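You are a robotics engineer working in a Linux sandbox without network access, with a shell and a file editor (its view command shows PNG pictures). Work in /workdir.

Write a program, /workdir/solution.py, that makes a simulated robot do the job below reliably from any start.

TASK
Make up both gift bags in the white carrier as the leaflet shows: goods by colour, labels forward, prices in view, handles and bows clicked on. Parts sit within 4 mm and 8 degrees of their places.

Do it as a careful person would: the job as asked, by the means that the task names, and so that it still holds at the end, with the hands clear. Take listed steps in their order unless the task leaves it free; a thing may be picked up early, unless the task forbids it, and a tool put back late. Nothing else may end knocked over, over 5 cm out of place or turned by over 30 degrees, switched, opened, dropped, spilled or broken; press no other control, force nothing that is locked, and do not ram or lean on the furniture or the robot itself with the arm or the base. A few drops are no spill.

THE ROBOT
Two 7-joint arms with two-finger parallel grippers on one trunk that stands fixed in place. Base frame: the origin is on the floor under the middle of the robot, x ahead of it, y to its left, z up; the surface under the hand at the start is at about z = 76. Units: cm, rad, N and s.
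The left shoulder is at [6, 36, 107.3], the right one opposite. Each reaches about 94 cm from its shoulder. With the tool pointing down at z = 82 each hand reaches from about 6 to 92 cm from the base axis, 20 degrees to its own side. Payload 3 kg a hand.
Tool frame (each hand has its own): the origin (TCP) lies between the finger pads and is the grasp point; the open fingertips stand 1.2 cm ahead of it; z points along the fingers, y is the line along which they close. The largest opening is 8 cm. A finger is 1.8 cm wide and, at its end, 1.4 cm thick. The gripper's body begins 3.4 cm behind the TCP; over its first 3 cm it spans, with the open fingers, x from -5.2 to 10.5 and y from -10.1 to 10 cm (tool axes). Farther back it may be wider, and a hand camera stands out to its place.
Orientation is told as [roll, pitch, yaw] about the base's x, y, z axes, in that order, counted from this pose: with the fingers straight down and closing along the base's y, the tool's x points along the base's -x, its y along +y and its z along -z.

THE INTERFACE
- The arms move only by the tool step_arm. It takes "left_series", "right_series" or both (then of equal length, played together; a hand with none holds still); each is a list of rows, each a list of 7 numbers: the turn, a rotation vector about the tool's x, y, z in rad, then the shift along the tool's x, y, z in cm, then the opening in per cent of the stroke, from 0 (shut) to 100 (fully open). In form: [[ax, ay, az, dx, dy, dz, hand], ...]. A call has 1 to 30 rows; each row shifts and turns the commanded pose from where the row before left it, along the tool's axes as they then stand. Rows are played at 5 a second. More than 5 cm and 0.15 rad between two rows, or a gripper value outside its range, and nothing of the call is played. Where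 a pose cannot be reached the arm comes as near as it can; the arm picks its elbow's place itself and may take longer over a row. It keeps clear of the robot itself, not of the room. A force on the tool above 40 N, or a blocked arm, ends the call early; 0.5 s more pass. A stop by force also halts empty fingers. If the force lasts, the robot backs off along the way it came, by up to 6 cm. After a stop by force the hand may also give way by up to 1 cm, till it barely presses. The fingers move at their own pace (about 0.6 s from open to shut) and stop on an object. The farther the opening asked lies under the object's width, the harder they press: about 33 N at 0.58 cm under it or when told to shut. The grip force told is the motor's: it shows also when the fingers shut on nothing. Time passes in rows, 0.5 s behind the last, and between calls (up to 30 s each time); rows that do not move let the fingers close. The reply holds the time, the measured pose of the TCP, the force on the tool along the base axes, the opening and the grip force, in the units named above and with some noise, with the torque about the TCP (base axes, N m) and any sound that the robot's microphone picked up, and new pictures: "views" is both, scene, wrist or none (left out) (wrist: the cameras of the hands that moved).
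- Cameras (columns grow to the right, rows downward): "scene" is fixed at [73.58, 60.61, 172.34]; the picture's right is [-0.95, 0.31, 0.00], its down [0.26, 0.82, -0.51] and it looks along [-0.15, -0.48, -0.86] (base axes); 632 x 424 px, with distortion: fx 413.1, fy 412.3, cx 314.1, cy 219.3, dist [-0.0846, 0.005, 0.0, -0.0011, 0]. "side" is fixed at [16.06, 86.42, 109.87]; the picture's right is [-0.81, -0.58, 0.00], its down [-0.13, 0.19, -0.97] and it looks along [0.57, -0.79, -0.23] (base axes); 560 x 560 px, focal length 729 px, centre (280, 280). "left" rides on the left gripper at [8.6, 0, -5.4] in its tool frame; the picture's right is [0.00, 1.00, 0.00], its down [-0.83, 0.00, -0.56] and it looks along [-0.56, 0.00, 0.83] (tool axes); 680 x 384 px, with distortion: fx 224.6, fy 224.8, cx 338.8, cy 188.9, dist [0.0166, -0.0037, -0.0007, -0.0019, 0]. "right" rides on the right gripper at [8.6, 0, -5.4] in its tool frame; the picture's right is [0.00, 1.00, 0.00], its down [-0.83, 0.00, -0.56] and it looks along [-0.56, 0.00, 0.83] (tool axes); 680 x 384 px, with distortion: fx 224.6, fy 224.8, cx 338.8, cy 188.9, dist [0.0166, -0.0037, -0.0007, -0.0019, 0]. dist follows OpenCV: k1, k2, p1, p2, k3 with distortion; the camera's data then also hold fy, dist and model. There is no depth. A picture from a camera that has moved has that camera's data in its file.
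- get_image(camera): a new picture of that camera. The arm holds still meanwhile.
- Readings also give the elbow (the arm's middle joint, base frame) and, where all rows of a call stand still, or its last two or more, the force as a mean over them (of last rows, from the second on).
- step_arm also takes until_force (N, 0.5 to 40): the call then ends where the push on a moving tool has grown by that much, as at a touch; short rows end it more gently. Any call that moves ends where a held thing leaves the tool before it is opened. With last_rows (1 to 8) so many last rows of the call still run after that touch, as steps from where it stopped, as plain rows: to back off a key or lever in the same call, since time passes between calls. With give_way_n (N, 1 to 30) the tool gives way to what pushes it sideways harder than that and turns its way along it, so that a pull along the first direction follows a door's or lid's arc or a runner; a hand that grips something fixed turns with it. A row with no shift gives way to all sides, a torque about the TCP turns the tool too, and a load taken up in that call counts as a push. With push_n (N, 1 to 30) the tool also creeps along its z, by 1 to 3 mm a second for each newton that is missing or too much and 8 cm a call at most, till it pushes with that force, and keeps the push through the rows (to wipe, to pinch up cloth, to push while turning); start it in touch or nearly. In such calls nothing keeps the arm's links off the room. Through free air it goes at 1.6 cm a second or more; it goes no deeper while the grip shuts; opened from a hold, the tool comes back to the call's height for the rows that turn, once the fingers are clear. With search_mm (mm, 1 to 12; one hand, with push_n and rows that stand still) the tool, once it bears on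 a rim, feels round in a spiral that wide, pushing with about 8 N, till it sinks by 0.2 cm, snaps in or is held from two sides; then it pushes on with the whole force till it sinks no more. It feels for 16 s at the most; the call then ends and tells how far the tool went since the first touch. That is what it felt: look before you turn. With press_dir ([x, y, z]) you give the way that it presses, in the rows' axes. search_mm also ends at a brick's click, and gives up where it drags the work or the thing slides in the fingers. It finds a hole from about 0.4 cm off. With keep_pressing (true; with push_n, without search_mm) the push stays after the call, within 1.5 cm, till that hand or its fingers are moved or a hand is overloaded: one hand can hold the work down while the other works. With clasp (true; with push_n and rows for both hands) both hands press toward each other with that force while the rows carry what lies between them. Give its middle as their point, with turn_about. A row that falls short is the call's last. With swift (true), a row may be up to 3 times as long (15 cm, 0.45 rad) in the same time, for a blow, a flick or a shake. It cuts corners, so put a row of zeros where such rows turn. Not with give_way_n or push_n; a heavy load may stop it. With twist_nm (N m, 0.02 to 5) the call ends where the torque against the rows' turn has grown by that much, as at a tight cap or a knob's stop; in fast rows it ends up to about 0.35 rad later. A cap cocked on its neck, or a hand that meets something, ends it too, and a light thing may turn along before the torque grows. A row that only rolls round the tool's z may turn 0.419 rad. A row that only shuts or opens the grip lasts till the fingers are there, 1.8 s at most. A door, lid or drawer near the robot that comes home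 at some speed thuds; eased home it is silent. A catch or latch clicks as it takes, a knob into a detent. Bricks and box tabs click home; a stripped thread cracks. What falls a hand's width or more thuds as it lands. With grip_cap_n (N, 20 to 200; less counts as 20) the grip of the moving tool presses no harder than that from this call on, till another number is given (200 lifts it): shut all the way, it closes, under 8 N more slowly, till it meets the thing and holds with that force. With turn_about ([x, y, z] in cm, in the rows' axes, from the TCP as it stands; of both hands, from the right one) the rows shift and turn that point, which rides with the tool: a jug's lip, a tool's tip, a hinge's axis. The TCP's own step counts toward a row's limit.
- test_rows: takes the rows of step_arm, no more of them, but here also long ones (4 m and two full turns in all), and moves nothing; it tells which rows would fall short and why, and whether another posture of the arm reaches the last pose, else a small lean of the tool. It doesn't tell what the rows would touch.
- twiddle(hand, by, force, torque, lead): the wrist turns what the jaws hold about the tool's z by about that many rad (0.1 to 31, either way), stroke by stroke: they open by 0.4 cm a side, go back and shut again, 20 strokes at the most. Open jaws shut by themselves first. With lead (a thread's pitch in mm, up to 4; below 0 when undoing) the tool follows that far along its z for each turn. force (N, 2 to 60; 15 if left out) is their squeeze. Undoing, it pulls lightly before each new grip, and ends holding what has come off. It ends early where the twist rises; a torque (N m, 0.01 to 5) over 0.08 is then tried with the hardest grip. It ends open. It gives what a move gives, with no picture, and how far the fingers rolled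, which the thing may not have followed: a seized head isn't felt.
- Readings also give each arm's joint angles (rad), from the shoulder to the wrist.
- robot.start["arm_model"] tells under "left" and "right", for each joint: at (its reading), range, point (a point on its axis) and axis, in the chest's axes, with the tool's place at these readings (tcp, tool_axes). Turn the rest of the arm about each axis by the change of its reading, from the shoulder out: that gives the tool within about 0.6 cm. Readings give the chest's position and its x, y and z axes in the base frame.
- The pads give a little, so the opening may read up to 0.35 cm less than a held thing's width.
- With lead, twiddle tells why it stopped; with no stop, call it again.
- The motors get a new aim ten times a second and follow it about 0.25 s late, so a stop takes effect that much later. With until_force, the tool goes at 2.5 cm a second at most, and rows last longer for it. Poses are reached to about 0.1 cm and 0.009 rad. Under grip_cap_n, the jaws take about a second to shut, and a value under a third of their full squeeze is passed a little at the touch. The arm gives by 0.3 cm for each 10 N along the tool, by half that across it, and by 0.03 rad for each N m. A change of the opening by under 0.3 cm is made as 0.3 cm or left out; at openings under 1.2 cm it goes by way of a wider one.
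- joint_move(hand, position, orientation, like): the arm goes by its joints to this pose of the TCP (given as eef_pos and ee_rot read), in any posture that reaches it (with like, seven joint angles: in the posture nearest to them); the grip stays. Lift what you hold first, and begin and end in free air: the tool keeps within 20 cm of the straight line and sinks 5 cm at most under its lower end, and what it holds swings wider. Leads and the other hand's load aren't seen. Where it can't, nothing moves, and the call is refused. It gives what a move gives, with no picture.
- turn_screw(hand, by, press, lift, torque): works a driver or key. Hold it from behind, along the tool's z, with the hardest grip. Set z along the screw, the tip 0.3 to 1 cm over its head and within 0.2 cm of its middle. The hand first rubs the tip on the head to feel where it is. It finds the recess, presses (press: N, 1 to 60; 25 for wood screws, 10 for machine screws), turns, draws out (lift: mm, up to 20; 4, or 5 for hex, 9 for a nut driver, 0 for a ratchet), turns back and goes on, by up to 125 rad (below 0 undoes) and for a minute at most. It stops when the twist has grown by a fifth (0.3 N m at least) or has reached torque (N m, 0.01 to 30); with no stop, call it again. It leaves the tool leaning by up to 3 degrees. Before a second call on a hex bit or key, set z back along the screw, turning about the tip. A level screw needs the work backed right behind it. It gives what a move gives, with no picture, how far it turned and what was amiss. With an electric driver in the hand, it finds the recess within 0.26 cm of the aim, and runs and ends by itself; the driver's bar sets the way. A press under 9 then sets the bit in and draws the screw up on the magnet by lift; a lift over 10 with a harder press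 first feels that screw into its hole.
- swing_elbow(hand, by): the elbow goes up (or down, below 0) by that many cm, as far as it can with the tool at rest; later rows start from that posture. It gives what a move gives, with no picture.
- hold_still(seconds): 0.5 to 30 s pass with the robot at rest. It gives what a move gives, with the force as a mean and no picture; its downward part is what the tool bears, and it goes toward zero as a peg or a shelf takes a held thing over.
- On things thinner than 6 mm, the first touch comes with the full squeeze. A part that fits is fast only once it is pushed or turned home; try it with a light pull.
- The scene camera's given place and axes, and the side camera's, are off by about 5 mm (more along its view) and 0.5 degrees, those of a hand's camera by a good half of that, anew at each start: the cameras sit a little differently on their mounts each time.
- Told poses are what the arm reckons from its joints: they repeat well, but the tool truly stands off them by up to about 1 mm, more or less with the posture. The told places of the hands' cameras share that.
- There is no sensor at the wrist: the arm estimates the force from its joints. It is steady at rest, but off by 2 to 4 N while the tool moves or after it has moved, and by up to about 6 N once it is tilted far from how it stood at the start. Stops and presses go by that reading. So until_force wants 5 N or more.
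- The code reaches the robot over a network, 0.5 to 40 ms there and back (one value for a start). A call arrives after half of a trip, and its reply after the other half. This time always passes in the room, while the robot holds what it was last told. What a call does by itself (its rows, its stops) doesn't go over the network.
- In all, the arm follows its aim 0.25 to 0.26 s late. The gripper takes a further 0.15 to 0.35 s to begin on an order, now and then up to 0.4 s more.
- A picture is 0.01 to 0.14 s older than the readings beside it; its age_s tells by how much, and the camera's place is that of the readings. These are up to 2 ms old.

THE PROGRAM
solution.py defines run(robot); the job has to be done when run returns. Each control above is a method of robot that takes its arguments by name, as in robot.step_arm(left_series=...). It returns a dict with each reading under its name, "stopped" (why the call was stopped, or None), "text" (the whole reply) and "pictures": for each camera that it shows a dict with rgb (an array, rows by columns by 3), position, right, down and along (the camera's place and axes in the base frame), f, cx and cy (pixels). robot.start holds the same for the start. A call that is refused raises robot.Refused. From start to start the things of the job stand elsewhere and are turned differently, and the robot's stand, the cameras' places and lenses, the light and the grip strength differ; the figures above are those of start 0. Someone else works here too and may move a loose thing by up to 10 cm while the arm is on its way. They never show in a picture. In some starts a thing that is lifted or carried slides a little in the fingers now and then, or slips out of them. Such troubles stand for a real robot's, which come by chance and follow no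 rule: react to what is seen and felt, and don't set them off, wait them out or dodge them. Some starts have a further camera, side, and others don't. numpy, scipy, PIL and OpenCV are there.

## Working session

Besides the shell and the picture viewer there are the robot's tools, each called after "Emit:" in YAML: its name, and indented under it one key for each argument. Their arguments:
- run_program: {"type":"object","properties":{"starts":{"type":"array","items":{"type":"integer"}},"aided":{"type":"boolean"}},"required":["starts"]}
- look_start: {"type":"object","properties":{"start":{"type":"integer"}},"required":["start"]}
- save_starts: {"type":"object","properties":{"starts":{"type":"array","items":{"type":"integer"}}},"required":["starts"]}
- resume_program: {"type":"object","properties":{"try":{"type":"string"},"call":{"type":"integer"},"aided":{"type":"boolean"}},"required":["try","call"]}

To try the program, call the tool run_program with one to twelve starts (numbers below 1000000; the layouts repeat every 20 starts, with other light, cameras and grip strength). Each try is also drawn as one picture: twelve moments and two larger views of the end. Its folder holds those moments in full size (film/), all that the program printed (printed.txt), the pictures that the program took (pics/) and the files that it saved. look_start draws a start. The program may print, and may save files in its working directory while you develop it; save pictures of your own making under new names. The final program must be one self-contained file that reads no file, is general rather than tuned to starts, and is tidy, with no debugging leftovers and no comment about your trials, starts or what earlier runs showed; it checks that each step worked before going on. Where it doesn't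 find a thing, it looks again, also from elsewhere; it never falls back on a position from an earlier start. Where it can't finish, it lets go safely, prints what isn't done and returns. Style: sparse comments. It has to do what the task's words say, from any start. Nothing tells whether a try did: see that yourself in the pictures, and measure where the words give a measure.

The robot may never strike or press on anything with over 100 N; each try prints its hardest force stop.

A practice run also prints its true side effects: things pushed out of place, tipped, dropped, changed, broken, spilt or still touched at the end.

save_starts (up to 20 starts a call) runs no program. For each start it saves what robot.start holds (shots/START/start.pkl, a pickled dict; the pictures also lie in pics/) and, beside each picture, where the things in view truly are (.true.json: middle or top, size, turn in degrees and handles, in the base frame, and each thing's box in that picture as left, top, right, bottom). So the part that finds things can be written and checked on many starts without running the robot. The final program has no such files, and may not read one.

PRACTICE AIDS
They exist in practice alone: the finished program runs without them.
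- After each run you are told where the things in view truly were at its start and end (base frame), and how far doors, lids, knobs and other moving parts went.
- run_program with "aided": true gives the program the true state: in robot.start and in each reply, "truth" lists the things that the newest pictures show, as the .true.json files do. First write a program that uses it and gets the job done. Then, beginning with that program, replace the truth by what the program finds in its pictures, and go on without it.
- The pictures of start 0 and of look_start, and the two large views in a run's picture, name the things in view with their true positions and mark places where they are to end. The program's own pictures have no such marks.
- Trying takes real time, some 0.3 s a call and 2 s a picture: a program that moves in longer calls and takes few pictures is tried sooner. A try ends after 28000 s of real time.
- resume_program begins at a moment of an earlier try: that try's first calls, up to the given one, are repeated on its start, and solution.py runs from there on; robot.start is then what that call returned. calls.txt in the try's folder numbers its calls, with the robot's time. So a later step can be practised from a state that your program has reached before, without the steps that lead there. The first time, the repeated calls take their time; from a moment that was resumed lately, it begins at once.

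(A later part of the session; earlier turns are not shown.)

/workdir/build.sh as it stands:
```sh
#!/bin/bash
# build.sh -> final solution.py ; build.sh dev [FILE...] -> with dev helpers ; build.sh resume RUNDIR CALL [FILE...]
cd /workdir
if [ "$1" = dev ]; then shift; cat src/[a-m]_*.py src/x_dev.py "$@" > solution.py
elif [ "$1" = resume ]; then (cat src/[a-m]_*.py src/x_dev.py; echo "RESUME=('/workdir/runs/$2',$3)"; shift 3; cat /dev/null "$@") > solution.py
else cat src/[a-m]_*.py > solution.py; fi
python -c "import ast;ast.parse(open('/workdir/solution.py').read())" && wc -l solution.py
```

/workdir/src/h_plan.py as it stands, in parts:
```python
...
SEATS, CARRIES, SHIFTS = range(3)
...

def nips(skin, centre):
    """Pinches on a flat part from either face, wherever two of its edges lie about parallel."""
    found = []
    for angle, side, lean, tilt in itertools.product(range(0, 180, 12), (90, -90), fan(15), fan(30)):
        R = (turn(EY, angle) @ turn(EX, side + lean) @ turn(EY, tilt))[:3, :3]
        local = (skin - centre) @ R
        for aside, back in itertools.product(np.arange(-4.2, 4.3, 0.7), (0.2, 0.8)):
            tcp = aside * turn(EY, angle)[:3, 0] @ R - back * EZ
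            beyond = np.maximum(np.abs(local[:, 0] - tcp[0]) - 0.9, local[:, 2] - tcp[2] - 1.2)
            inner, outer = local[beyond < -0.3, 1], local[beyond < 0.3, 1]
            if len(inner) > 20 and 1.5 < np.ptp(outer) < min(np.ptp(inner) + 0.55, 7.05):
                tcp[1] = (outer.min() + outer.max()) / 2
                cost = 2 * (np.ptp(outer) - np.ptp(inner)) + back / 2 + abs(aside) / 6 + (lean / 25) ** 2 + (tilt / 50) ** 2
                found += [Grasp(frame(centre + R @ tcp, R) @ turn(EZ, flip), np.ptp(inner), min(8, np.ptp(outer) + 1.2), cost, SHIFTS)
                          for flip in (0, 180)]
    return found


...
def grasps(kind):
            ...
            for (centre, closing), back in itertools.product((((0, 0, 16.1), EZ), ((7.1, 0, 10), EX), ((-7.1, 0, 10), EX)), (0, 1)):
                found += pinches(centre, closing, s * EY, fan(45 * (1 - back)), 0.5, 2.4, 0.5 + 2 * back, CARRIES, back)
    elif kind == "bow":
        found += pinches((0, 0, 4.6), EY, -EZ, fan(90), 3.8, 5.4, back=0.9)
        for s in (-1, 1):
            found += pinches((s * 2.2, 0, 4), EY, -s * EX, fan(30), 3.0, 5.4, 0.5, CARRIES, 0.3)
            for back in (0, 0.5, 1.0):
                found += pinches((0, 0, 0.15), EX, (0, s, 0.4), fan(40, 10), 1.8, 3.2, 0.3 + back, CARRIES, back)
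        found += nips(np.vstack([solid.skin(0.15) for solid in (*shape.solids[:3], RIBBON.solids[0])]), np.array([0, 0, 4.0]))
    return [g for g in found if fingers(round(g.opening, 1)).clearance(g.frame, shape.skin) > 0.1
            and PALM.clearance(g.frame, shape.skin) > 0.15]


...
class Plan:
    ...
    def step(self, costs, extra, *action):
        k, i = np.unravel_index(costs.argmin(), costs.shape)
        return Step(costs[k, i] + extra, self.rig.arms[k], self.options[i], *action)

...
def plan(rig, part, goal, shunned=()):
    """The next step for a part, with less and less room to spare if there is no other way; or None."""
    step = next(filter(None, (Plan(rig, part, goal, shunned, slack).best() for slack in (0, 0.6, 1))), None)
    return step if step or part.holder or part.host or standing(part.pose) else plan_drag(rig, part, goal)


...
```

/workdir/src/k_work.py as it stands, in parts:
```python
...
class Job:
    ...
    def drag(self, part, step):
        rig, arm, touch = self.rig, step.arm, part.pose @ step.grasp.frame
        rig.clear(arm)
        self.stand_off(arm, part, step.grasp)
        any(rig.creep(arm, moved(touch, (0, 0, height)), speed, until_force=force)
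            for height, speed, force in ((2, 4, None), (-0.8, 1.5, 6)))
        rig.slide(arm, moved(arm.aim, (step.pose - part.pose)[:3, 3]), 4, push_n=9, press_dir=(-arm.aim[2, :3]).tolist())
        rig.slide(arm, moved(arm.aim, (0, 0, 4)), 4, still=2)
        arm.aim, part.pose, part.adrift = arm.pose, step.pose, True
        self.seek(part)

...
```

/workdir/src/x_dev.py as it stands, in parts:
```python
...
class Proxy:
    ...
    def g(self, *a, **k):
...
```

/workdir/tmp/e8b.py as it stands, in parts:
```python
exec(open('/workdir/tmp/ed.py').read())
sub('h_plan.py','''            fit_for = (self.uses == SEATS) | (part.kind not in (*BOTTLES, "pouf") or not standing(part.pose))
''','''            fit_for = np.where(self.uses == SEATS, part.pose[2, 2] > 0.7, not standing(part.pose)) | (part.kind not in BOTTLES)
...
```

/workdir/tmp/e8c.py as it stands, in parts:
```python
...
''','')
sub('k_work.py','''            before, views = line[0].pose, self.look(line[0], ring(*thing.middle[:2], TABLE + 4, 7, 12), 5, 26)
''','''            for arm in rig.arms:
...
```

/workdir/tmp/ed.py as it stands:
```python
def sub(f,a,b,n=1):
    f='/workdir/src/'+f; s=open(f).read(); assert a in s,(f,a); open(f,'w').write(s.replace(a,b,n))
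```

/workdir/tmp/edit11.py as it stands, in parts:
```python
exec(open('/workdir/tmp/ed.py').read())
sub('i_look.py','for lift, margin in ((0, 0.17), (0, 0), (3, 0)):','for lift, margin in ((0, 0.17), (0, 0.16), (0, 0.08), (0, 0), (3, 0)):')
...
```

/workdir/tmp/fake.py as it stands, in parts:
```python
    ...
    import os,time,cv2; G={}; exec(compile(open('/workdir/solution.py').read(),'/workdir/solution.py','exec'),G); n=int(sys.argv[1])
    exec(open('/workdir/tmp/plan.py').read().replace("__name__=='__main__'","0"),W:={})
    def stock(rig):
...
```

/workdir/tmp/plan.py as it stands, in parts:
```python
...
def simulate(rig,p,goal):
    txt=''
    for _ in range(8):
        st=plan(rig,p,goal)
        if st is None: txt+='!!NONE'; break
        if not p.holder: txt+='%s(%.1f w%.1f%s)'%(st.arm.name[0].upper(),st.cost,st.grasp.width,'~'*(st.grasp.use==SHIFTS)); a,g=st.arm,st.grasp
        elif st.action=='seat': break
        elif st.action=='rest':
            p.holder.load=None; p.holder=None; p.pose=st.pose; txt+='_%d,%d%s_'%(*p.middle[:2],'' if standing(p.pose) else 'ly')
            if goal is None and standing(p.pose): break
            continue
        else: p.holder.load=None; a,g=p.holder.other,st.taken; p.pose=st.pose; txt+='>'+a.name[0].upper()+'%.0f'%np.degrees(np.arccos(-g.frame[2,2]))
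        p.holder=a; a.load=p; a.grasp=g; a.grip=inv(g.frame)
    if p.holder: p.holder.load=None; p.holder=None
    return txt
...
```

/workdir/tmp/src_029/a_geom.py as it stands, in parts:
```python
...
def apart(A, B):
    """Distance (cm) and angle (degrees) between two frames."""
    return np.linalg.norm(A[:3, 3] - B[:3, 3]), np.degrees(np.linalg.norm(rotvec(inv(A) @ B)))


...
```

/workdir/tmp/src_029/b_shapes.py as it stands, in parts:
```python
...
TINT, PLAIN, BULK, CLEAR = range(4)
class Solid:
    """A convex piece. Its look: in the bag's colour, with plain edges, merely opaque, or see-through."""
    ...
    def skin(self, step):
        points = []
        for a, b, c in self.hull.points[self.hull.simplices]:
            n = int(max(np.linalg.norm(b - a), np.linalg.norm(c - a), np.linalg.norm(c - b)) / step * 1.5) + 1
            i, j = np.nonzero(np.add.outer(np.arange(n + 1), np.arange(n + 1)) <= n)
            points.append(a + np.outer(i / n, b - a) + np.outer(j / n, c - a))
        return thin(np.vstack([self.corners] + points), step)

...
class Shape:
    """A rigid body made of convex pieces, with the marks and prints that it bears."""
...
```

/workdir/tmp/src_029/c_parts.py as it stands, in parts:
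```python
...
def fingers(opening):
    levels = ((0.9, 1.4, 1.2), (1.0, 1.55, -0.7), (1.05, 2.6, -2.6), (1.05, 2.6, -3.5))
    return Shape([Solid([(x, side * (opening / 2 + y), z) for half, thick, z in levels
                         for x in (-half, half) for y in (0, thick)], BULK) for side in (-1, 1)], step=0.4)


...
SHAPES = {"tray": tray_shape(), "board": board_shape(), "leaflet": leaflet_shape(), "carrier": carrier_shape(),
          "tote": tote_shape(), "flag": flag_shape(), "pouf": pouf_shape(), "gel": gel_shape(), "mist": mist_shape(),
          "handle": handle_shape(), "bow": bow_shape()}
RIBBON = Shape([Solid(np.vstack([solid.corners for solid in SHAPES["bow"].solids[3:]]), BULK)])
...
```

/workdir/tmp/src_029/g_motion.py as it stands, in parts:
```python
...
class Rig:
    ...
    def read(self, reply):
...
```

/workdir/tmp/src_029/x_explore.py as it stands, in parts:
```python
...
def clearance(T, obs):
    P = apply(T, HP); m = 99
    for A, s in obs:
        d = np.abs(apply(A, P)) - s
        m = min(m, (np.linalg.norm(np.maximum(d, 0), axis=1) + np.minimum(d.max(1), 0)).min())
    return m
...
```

Emit:
resume_program:
  try: "029_start184"
  call: 542
  aided: true

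```text
start 184: the program ran to its end; ended at 1199 s after 19 calls; force stops 1, the hardest at 50 N; side effects: citrus bow is still touched; picture: runs/034_start184/film.png
truly, at the start (base frame, cm): white bag carrier middle [71.5, -1.1, 77.2], turned -88.0 degrees; purple gift tote middle [77.4, 37.7, 81.5], turned -90.0 degrees; violet shower gel middle [63.8, -42.2, 85.3], turned -90.0 degrees; violet body mist middle [69.4, -32.6, 86.5], turned -162.0 degrees; purple rose pouf middle [61.1, 22.7, 81.4], turned -90.0 degrees; price flag middle [75.7, 22.0, 81.5], turned -90.0 degrees; orange gift tote middle [63.6, 37.7, 81.5], turned -90.0 degrees; citrus shower gel middle [72.0, -42.2, 85.3], turned -90.0 degrees; citrus body mist middle [60.8, -33.3, 86.5], turned -52.0 degrees; orange rose pouf middle [68.7, 22.7, 81.4], turned -90.0 degrees; price flag middle [81.2, 22.0, 81.5], turned -90.0 degrees; purple tote handle middle [81.7, -32.7, 85.0], turned -90.0 degrees; purple clip bow middle [60.7, -25.4, 78.6], turned -74.0 degrees; orange tote handle middle [87.2, -32.7, 85.0], turned -90.0 degrees; orange clip bow middle [74.4, -24.9, 78.8], turned 99.0 degrees; bag board middle [70.5, 31.5, 77.5], turned -90.0 degrees
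truly, at the end (base frame, cm): white bag carrier middle [71.5, -1.1, 77.2], turned -88.0 degrees; purple gift tote middle [71.4, 7.6, 81.7], turned -88.0 degrees; violet shower gel middle [73.9, 10.5, 85.9], turned -87.0 degrees; violet body mist middle [74.1, 4.0, 87.1], turned -89.0 degrees; purple rose pouf middle [68.7, 9.4, 86.1], turned -89.0 degrees; price flag middle [67.4, -14.4, 86.2], turned -88.0 degrees; orange gift tote middle [71.9, -9.8, 81.7], turned -88.0 degrees; citrus shower gel middle [74.4, -7.1, 85.9], turned -87.0 degrees; citrus body mist middle [74.5, -13.4, 87.1], turned -87.0 degrees; orange rose pouf middle [69.2, -8.1, 86.1], turned -88.0 degrees; price flag middle [67.2, 3.0, 86.2], turned -88.0 degrees; purple tote handle middle [71.4, 7.6, 91.8], turned -88.0 degrees; purple clip bow middle [71.3, 7.6, 102.2], turned -89.0 degrees; orange tote handle middle [71.9, -9.8, 91.8], turned -88.0 degrees; orange clip bow middle [65.1, -37.4, 82.4], turned 109.0 degrees; bottle board middle [77.0, -33.8, 78.4], turned -95.0 degrees
start [[64.7, -36.9, 85.8]] [ 64.83 -35.29  87.15]
level [[63.2, -36.8, 84.9]] [ 62.98 -34.95  86.01]
shut 5.9 [[63.7, -36.0, 80.9]] [ 62.98 -35.    82.1 ]
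open [[63.2, -36.9, 80.9]] [ 62.98 -35.    82.1 ]
up [[63.1, -36.9, 84.9]] [ 62.92 -34.96  86.11]
shut 6.3 [[63.6, -36.0, 78.1]] [ 62.96 -34.97  78.87]
ajar [[65.1, -37.4, 77.7]] [ 64.72 -35.93  78.37]
up [[65.1, -37.4, 82.4]] [ 64.68 -35.96  83.22]
```

View /workdir/runs/034_start184/shed.png

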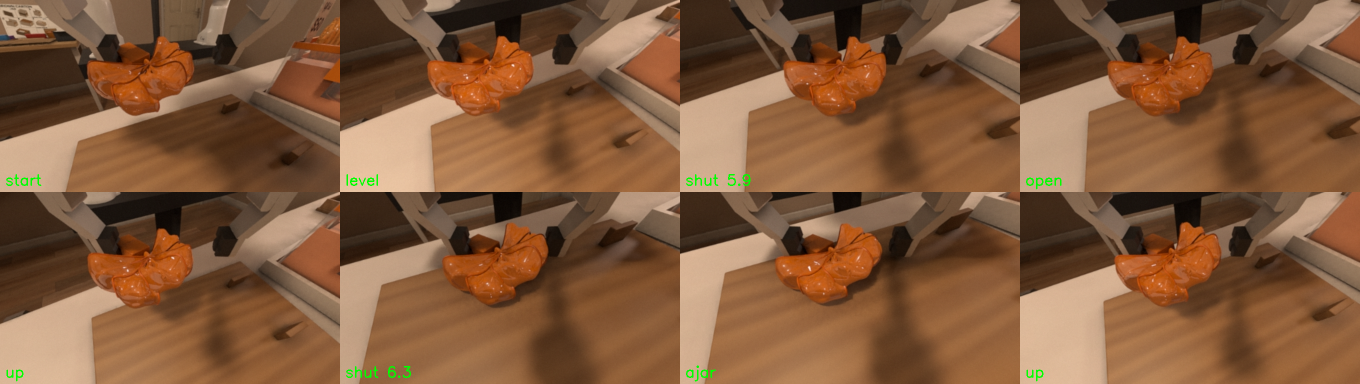

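```bash
cd /workdir && cut -c1-260 runs/034_start184/trace.txt
```

```text
  #1 1179.0 r 5  [ 62.98 -34.95  86.01] F [ 0.2  0.1 -1.6] w 7.96 
  #2 1181.6 r 10  [ 62.98 -34.99  82.1 ] F [-1.4 -0.3 -1.4] w 7.96 
  #3 1183.4 r 2  [ 62.98 -35.    82.1 ] F [-1.3 -0.6 -1.4] w 5.93 
  #4 1184.7 r 2  [ 62.98 -35.    82.1 ] F [-1.4 -0.4 -1.6] w 8.0 
  #5 1185.8 r 3  [ 62.98 -35.    82.1 ] F [-1.2 -0.4 -1.5] w 8.0 
  #6 1187.2 r 4  [ 62.92 -34.96  86.11] F [ 0.4 -0.8 -1.3] w 8.0 
  #7 1191.3 r 20 {'until_force': 7} [ 63.01 -35.04  78.92] F [-0.9  0.6  0.5] w 8.0 stopped in row 18 (right hand): the force on the tool changed by as much as was asked; the commanded pose now lies on the row's line, as far along as the tool got
  #8 1193.1 r 2  [ 62.96 -34.97  78.87] F [-0.3  1.1 -0.9] w 6.26 
  #9 1195.1 r 6 {'push_n': 6, 'until_force': 20} [ 64.7  -35.91  78.26] F [0.3 0.9 0.1] w 6.12 stops so far: 1, the hardest at 50 N / stopped in row 6 (right hand): the force on the tool passed its limit at 50 N (the readings are from after the stop); the comm
  #10 1196.4 r 2  [ 64.72 -35.93  78.37] F [-0.4 -0.4  3.6] w 7.33 stops so far: 1, the hardest at 50 N
  #11 1198.8 r 9  [ 64.68 -35.96  83.22] F [-0.6  1.1 -1.6] w 7.32 stops so far: 1, the hardest at 50 N
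```

```bash
cd /workdir; cat > tmp/e.py <<'EOF'
exec(open('/workdir/tmp/ed.py').read())
sub('h_plan.py','''def nips(skin, centre):
    """Pinches on a flat part from either face, wherever two of its edges lie about parallel."""''','''def nips(skin, centre, least):
    """Pinches on a flat part from either face, wherever two of its edges lie about parallel and at least so far apart."""''')
sub('h_plan.py','and 1.5 < np.ptp(outer) <','and least < np.ptp(outer) <')
sub('h_plan.py','''        found += nips(np.vstack([solid.skin(0.15) for solid in (*shape.solids[:3], RIBBON.solids[0])]), np.array([0, 0, 4.0]))
''','''        # A narrower nip has one finger in the notch beside the clip, where the bow would jam on it.
        found += nips(np.vstack([solid.skin(0.15) for solid in (*shape.solids[:3], RIBBON.solids[0])]), np.array([0, 0, 4.0]), 6.5)
''')
sub('k_work.py',"(step.pose - part.pose)[:3, 3]), 4, push_n=9, press_dir=(-arm.aim[2, :3]).tolist())","(step.pose - part.pose)[:3, 3]), 2.5, until_force=20, push_n=9,\n                  press_dir=(-arm.aim[2, :3]).tolist())")
s=open('/workdir/tmp/plan.py').read()
s=s.replace("        if not p.holder: txt+=","        if st.action=='drag': txt+='drag%s '%(st.pose-p.pose)[:2,3].round(); p.pose=st.pose; continue\n        if not p.holder: txt+=")
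open('/workdir/tmp/plan.py','w').write(s)
EOF
python tmp/e.py; cat > tmp/t.py <<'EOF'
exec(open('tmp/lib.py').read())
G=[g for g in grasps('bow') if g.use==SHIFTS]; print(len(G),np.unique(np.round([g.width for g in G],1),return_counts=True))
H=Shape([Solid(SHAPES['bow'].corners,BULK)],step=0.3)
for w in (6,6.2,6.4,6.6,6.8): 
    c=[fingers(round(g.width,1)).clearance(g.frame,H.skin) for g in G if w<=g.width<w+0.2]
    if c: print(w,len(c),np.percentile(c,[0,25,50,100]).round(2))
EOF
python tmp/t.py; (timeout 560 python tmp/plan.py bow 0 1 2 3 4 5 6 7 8 9 > tmp/mc1.txt 2>&1 &  timeout 560 python tmp/plan.py bow 10 11 12 13 14 15 16 17 18 19 > tmp/mc2.txt 2>&1; wait); cat tmp/mc1.txt tmp/mc2.txt
```

```text
2436 (array([6. , 6.1, 6.2, 6.3, 6.4, 6.5, 6.6, 6.7, 6.8, 6.9, 7. ]), array([ 14,  74, 140, 223, 305, 315, 301, 336, 302, 248, 178]))
6 139 [-0.56 -0.37 -0.24 -0.1 ]
6.2 453 [-0.59 -0.32 -0.22 -0.08]
6.4 616 [-0.52 -0.25 -0.18 -0.02]
6.6 710 [-0.58 -0.2  -0.1   0.01]
6.8 446 [-0.38 -0.06 -0.04  0.02]
0 6s e55 p.bo R(8.7 w1.8)>L60 o.bo R(0.9 w3.8)
1 19s e55 p.bo R(12.0 w6.8~)_60,0ly_R(5.7 w1.8)>L0 o.bo R(12.0 w6.7~)_60,0ly_L(5.2 w1.8)>R0
2 4s e60 p.bo R(5.0 w1.8)>L15 o.bo R(7.8 w1.8)>L45
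3 6s e59 p.bo R(5.4 w1.8)>L15 o.bo R(8.2 w3.8)>L112>R15
4 10s e55 p.bo R(5.4 w1.8)>L0 o.bo R(12.3 w6.7~)_60,-4ly_L(5.3 w1.8)>R0
5 16s e50 p.bo R(7.4 w1.8)>L60 o.bo R(15.6 w6.5~)_56,0ly_L(5.4 w1.8)>R0
6 11s e55 p.bo R(14.4 w1.8)_60,2ly_R(5.2 w1.8)>L0 o.bo R(0.9 w3.8)
7 11s e59 p.bo R(11.6 w7.0~)_78,-31ly_R(5.7 w1.8)>L15 o.bo R(8.4 w1.8)>L60
8 3s e59 p.bo R(4.9 w1.8)>L15 o.bo R(6.4 w1.8)>L45
9 9s e55 p.bo R(11.5 w7.0~)_60,0ly_R(5.7 w1.8)>L0 o.bo R(0.9 w3.8)
10 14s e59 p.bo R(3.1 w3.8) o.bo R(13.7 w6.3~)_64,-8ly_L(5.6 w1.8)>R15
11 5s e55 p.bo R(5.6 w1.8)>L0 o.bo L(5.3 w1.8)>R0
12 3s e59 p.bo L(1.4 w3.8) o.bo R(6.3 w1.8)>L30
13 4s e55 p.bo L(8.1 w1.8)>R60 o.bo R(0.6 w3.8)
14 2s e59 p.bo R(7.2 w1.8)>L60 o.bo R(0.9 w3.8)
15 9s e50 p.bo L(4.9 w1.8)>R15 o.bo R(11.4 w6.9~)_62,-46ly_R(5.2 w1.8)>L0
16 4s e59 p.bo R(6.2 w1.8)>L45 o.bo R(10.6 w1.8)>L60>R45
17 6s e54 p.bo R(5.9 w1.8)>L15 o.bo R(1.0 w3.8)
18 2s e55 p.bo R(8.6 w1.8)>L60 o.bo R(0.9 w3.8)
19 11s e50 p.bo L(11.7 w6.7~)_56,0ly_R(5.3 w1.8)>L0 o.bo R(0.9 w3.8)
```

```bash
cd /workdir && ./build.sh && wc -l solution.py && python -c "import ast;ast.parse(open('solution.py').read())" && mkdir -p tmp/src_035 && cp src/*.py tmp/src_035/ && cp solution.py tmp/solution_035.py && cat tmp/endtxt/027.txt | head -30 && cat tmp/ends2.py
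```

```text
2383 solution.py
2383 solution.py
172 77.4 4.4 -90 | 77.3 13.3 -90  80.0 15.9 -89  79.9 9.5 -90  74.7 15.2 -91  73.0 8.8 -90  77.3 13.3 -90  77.3 13.3 -90 | 77.4 -4.5 -90  79.9 -2.0 -92  79.9 -8.2 -90  74.8 -2.6 -88  72.8 -9.0 -90  77.4 -4.5 -90  77.4 -4.5 -89
173 72.6 4.4 -89 | 72.5 13.2 -88  75.0 16.1 -88  75.1 9.7 -88  69.9 15.0 -87  68.3 8.7 -88  72.5 13.2 -88  72.5 13.2 -90 | 72.7 -4.4 -90  75.3 -1.8 -93  75.2 -8.0 -88  70.1 -2.5 -88  68.5 -8.8 -90  72.7 -4.4 -90  72.7 -4.4 -90
174 79.6 -10.2 -92 | 80.1 -1.3 -92  82.9 1.3 -91  82.4 -5.1 -92  77.5 0.6 -92  75.6 -5.5 -92  80.1 -1.3 -93  80.0 -1.3 -93 | 79.1 -18.9 -92  81.7 -16.2 -94  81.5 -22.6 -92  76.5 -16.9 -89  74.3 -23.0 -92  79.1 -18.9 -92  79.1 -18.9 -93
175 66.4 5.7 -83 | 65.3 14.4 -83  67.6 17.3 -83  68.4 10.9 -85  62.4 16.0 -85  61.2 9.4 -83  65.3 14.4 -83  65.3 14.4 -82 | 67.6 -2.9 -83  69.9 0.2 -80  70.5 -6.2 -83  64.8 -1.4 -83  63.5 -7.9 -83  67.6 -2.9 -83  67.6 -2.9 -81
176 79.0 -11.0 -90 | 79.0 -2.1 -90  81.4 0.6 -92  81.5 -5.8 -90  76.3 -0.2 -88  74.4 -6.5 -91  79.0 -2.1 -90  78.9 -2.1 -87 | 79.1 -19.7 -90  81.6 -17.1 -93  81.6 -23.3 -89  76.4 -18.3 -84  74.4 -24.1 -90  79.1 -19.7 -90  79.1 -19.7 -88
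177 74.0 -6.0 -90 | 74.0 2.9 -90  76.7 5.7 -87  76.7 -0.9 -92  71.4 4.8 -90  69.8 -1.5 -90  74.0 2.9 -90  74.0 2.9 -88 | 74.1 -14.7 -90  76.7 -11.9 -90  76.5 -18.3 -89  71.4 -12.8 -91  69.6 -19.0 -89  74.1 -14.7 -90  74.0 -14.7 -89
178 73.9 -11.0 -90 | 73.8 -2.3 -91  76.5 0.4 -89  76.4 -6.0 -91  71.2 -0.4 -90  69.4 -6.6 -92  73.8 -2.3 -91  73.8 -2.3 -93 | 73.8 -19.7 -90  76.5 -17.0 -90  76.2 -23.4 -89  70.9 -17.8 -93  69.5 -24.1 -90  73.8 -19.7 -90  73.7 -19.7 -88
179 69.0 9.0 -90 | 69.0 17.9 -90  71.6 20.6 -87  71.7 14.1 -90  66.4 19.7 -90  64.4 13.4 -90  69.0 17.9 -90  68.9 17.9 -88 | 68.9 0.3 -90  71.4 2.8 -94  71.4 -3.3 -89  66.3 2.3 -89  64.5 -4.0 -90  68.9 0.3 -90  68.9 0.3 -89
180 72.5 -0.7 -87 | 71.9 8.0 -87  74.4 10.9 -85  74.7 4.3 -89  69.3 9.8 -87  67.5 3.3 -87  71.9 8.0 -87  71.9 8.0 -87 | 72.9 -9.4 -87  75.5 -6.6 -86  75.6 -12.9 -86  70.4 -7.5 -88  68.9 -14.0 -87  72.9 -9.4 -88  72.9 -9.4 -86
181 74.0 -1.0 -90 | 74.1 7.7 -91  76.8 10.2 -88  76.7 4.0 -91  71.5 9.7 -90  69.4 3.4 -91  74.1 7.7 -91  74.0 7.7 -93 | 74.1 -9.8 -90  76.7 -7.2 -93  76.7 -13.6 -94  71.6 -7.9 -90  69.4 -14.2 -90  74.1 -9.8 -90  74.1 -9.8 -89
182 79.0 4.0 -90 | 79.0 12.8 -90  81.8 15.4 -91  81.7 9.1 -90  76.4 14.7 -90  74.4 8.5 -91  79.0 12.8 -90  79.0 12.8 -88 | 79.1 -4.7 -90  81.7 -1.9 -90  81.6 -8.3 -90  76.5 -2.7 -91  74.4 -9.1 -90  79.1 -4.7 -90  79.1 -4.7 -90
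183 78.1 4.1 -93 | 78.6 12.8 -93  81.5 15.1 -94  81.0 8.9 -95  76.2 14.8 -93  74.0 8.6 -92  78.6 12.8 -93  78.6 12.8 -93 | 77.5 -4.7 -93  80.2 -2.2 -96  79.8 -8.6 -95  75.0 -2.6 -94  72.7 -8.8 -93  77.5 -4.7 -93  77.5 -4.7 -94
import sys,numpy as np
W=dict(gel=(2.6,2.62),mist=(2.6,-3.66),pouf=(-2.6,1.9),flag=(-4.4,-4.42),handle=(0,0),bow=(0,0))
def rel(a,b):
    t=np.radians(a[2]+90); R=np.array([[np.cos(t),np.sin(t)],[-np.sin(t),np.cos(t)]]); return R@(b[:2]-a[:2]),(b[2]-a[2]+90)%180-90
for line in open(sys.argv[1]):
    h,p,o=line.split('|'); s,*c=h.split(); c=np.array(c,float); out=[]
    for n,g,y in(('p',p,8.8),('o',o,-8.8)):
        A=np.array(g.split(),float).reshape(-1,3); e,a=rel(c,A[0]); out.append((np.linalg.norm(e-(0,y)),abs(a),n+' tote'))
        for (k,w),b in zip(W.items(),A[1:]):
            e,a=rel(A[0],b); out.append((np.linalg.norm(e-w),abs(a),n+' '+k))
    out.sort(reverse=True); print(s,' '.join('%s %.2f'%(x[2],x[0]) for x in out[:3]),'| max yaw',max(x[1] for x in out))
```

```bash
cd /workdir && grep -n "#" solution.py | head -80; awk 'length>120' solution.py | wc -l; grep -n "open(\|pickle\|imwrite\|truth" solution.py
```

```text
22:# ---------------------------------------------------------------- frames
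85:# ---------------------------------------------------------------- arm kinematics
147:# ---------------------------------------------------------------- shapes
347:# Small PNG pictures: the printed patterns, and the corners of the bow's nine lobes.
351:        "GH`bqC{C9eMbwqkYj1twa(X@I{H;L@VZhMm2Px2;!|2WJr~P$<SC2zzIf!DzeX3Ia_tb{2e<KNB#rw9gTW5J8Du7g&3t{V*G4=nh<F$f`Wy1H-099v2V"
352:        "%_Xuc<Wb6!=7lT#|c6)JPafWmu69Z1l=)(BCpqBr*w=gh7gDa9}SM!jf?Ye?F9%+-59vk<b=Z-4qKAD7i>PF6>hEhrw;D34+q1Iz;>7Ar~qfYYU(mMGX"
353:        "iwb<7983(-|R2-_9&NOYs75#0)M%Y>}Bnysp+RYMg!O(?~3mGFrY^|Hals(?$1=S|2L!+$wCl|DRUnT1gOE@Efm6g<5C&muc&@@?A&)&dT{<S>K5fJdJ"
354:        "!z()awCLdsy8J5NNP9l+|JY7?s@Ll)7^2l={*%wXwqWK5-0zfsgRs#uUzW@LL07*qoM6N<$f&",
356:        "iBL{Q4GJ0x0000DNk~Le0000$0001B2mk;80En(DGynhrZ%IT!R9M69SlhD0AP96#{{NHRs)*)dOl&)6PG{i7Xkax2WYswnTn}wuQ3lusP=-_Md4+W+!"
357:        "MSx{O6c_14{XJE?5Hhwtqbj;X)kRBL1v0t`9ZXidU@*H*Dn{%YK!z<J#zBb(Z$tns{(xSH{NK{V&BBX#AJ4_eZ1MOBNT$U4j>m8*WH%={XSk+gN$=31k"
363:        "#Fg<+zT^6td$^2)D~qkcmK(TM$xubwD_l>NQq@rBPE6xGnd-_qVZm1)!oFz#KgqJ<n25TQ@!hZ2&xyQLAj=&WH<@~!Ny+_157;d3g)|3D<Y(58)_@oj`"
364:        "ui>$AtoN%E9z_V^aU6Dq8wO@o7;neiSNWc#oTvF84XMaS{|RJ0z}H9y@e+<K%sdh$rR9xw_-TcHVu#oy{DD!cp1;H3))qh3`2?pTolBWl3T3eE2W}MHG"
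366:        "FV{qn}fMn%8O9{8Z%}bf#_g9px&TL=p&oXmviE+d)PLPR-$s5uvj_cWe$A#M9Hi3?kZA~`NJj!Q~I;^0Nq|S<#tZqD-bkE+{!;Q?IafZ>M_RZ^)X5YM?"
371:        "@hw7J8*h>X*#Qx2RbdLo3fS^4&ciXeSfHv6*;_84Q>wgcI4ENHNR+Cs4T&;0O$HlZ6D1XmPrk(h(Ac6+q;_=P%DmRMlpZY&XkYm(6%hP<BnoW+X_*a{^"
372:        "V#DGe}LAQ4t>=TgRtd?HpX4-P6|VBNBM3FUb(DV+HU6qYj_{asuQCBuIqd<JJ(=?+|rk725Yr;@heSuQ7o=0VCVClMzDK4J!*(hgQdQ4`J!GF!a+q1s4"
373:        "I?aNuTisE3j-O7I<z7OE#qkNmvSb2Ylbpct3qp4n)g#sBQ8{cU=3UoY_t=cD~o4)gkr}UlIpV|XVg|T222GEHB0000<MNUMnLSTX",
375:        "iBL{Q4GJ0x0000DNk~Le0000m0000s2mk;80HiQQMgRZ+tVu*cR7l6|R$C5$FbJc#`(L@vSDfHx`0yFGn25G35K|O++(O>wfpEE_0S_?%i?@&>%3*StI"
376:        ")7yAVba{HBrohKrJ5qxC5^UKdAh=r2>d_|ml5!H=_lMoNXBvxZ7LCMyM{SME6(d}yG&_==Q@4z1(ShQU@6aY+KToJ8wd<5Fzgzpfo#m-r3UW52C7A`j2"
380:        "Ng}D*7~cA8=7i?On~Yq)|y-k8WqkLpjQ>guGi|)g#vS{UOb^-J5z`O1?8jF1joS?>J{2e$*8hq&%L*-vmDSCjNOm7h=UKuTLr*F+OG+J()3@_$X7<<Jg"
381:        "b?G@8N5@B}9;@KGJ0BS{N!VRuYEHz^B`c$5Y`eEop4#axOQ$L)<9IaP?LwCyTOVxjOasoDLz#lQt6#93Gt4qWb1>ZphZ%2T53VbU!zFF|Jf_(#BC^J}="
382:        "(s-bnB=aMj&a;Nkn9HRb3k0X&<U#JPm)wrLp~x4O+KkuIR5P)mJ%03<3G-8Sjw6umZKahz8NpCimU`Uuz?zv02Xu`^zM2Ek{r_61k8mutph85RHl002o"
385:        "iBL{Q4GJ0x0000DNk~Le0001F0000$2mk;80LiqCr~m*0)=5M`R9M61SP7EcAPl4#{{Lim%q=cQFh^A?u3dvYSVDITSo8hs1>Sei4<HSUx%`X!4&&e6_"
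388:        "F2BbPD^mdVQhe3c>?iiIh`$h1#t>jhKJ8nnfJ88Q=Tudt6GDm3Y1x#$Wk@&Y$CAakIP8Msfm>%>{-ZnlX&p-`7>^>H$H)rnB(BV)Y@r^Nz)+lEQ*#EBY"
389:        "@A|911TSxFoeGI6xv=R%%QnLvvA}_H+%qlE2F#?;qXiB|GOeiS#JoX)mGheZVICSw2JtNk%lC{fGIT%So!E*rRu2N$I2`G4A3$kE9c&-mP3N(o&EF1_H"
390:        "+-@cd+%g6@F6I-gd+1ya(8@BCaizL1Kq6Mju$Q~cuHj|z{2C;}@0%dm{&p~U&lBi7b(8*bpBW6}+Qx=FNm!wY4WwCvDK-PR`~R#ie$WWazQvLjkt<pfI"
391:        "1Z!c$XP0T)FNaq(R>=JIS#SJ%WfF~0^aGrbK0dCFqNK*-SE=>goS!ZmT7!Y6HxKa)@hND<XSc{GzB2@Bx0RXbLqHBN(>SowaHjCLc_x^FezsW=DH|BLE"
392:        "p*w#(>p3oYH*@%~|I_$t9v6%02B!LaqvJd$Ks3FxgG=6`(O(J<7F>cOzDJyJPGIv1|m2s>NmtmGOWeyAX<=Z#M<$mB(4X-#5YbAV_G|M|zXa4<~WL?as"
395:        "iBL{Q4GJ0x0000DNk~Le0001t0000F2mk;8027aRlmGw#?MXyIR7l6oRnZcJAP985`~OeAJu^uW$hn7Ztf@(Y-35}6(>}+$T--qjnwV|W+*by)5o`|}*"
396:        "UIrSih&Y=?nDp0d^4XBhZU+u5fTSaDTR-nsoNlA$Ez7ZWDIIhJoNWlEae1{#>@cKS(Ws;xI(le(#+Z1f?kB1i3Zw#d)9&sd`ZsC)xbauCz8wgc%T#2@S"
397:        "%0VQVh-DY@(B74iW~Eh0wUBhfdLc+o#!U5EZd1G#Pf)HpFV@EyxSeu3sbthJJ7>vOqj49Eth=%xha44<Oeek>uXiSWuOr$4yF8e+Tz-wh!Xxk1x7XU?<"
401:        "}?=e9~3hw0(tKP2QTx;RPyxyJJ>B82>=2a66pT%2h2AP*#au`N7~2#{lZ7&*fSX+?f^6{;=E7p>`MaI@Hqko2`fm({R;jE8T%vrJ`(`V{|fj@BM24)JM"
402:        "-SZH%2%H3eqJG_#nLsMzioMC;UkBy9+`>;sYWUFycV&6an%n>fzzrGU+2o(@p{Q<SNxD7Ya8XzT-_1EZ-*@%K88#*&`<ZCff@;DAOVB13(=h>lzW?Bt+"
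405:        "`v&4FFuD*3<nPu2=k4rI>?9HWvLWTu0ssK;9X0{f?f*K^-X<UI^%bfB`tAh#_XpavD#iOCF6Orc0lVMV2sO4m)Cm6fs`2>u=`hb|CE&G*T<d!P0000<M"
414:# ---------------------------------------------------------------- the hand and the parts
415:# A part's frame has x to its right, y to its back and z up, from the middle of its foot.
572:# ---------------------------------------------------------------- pictures
639:# ---------------------------------------------------------------- fitting shapes to pictures
744:# ---------------------------------------------------------------- calibrating a hand camera on the scene itself
796:# ---------------------------------------------------------------- finding things anywhere on the table
1056:# ---------------------------------------------------------------- moving the arms
1366:# ---------------------------------------------------------------- ways to hold each part
1368:# What a grasp is good for: to seat the part, to carry it and hand it over, or only to lay it elsewhere.
1370:# The tool's frame in the part's, the width held, the opening to come with, a cost and the use.
1458:        # A narrower nip has one finger in the notch beside the clip, where the bow would jam on it.
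1504:# ---------------------------------------------------------------- planning a part's way to its seat
1506:# Where each part sits in its host; how high it is lifted from the table, and how high above its seat it is lined up.
1512:# How far each part may be tipped forward to stay put on the table.
1515:# What to do next with a part held so: "seat" it, "rest" it at a pose, "pass" it at a pose to the other hand's grasp,
1516:# or "drag" it to a pose.
1707:# ---------------------------------------------------------------- choosing where to look from
1709:# Eye, target and roll of the left camera's first round of the table; the right one's is its mirror image.
1837:# ---------------------------------------------------------------- keeping track of things
1839:# How far (cm, degrees) a thing may be off, along and about the table's axes, or the tool's if it is held.
1843:# The outline of a held pouf tells less about how it is turned than the fingers do.
1845:# The least share of its edges that pictures bear out for a thing that is where it is thought to be.
1957:# ---------------------------------------------------------------- handling the parts
1959:# How high above its seat a part meets the rim that it has to pass.
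2045:            # The force reading is rough, so a touch counts only if it comes twice.
2319:# ---------------------------------------------------------------- the job
2356:    # A lying bottle is stood up first, while the bags are not yet in the way.
107
```

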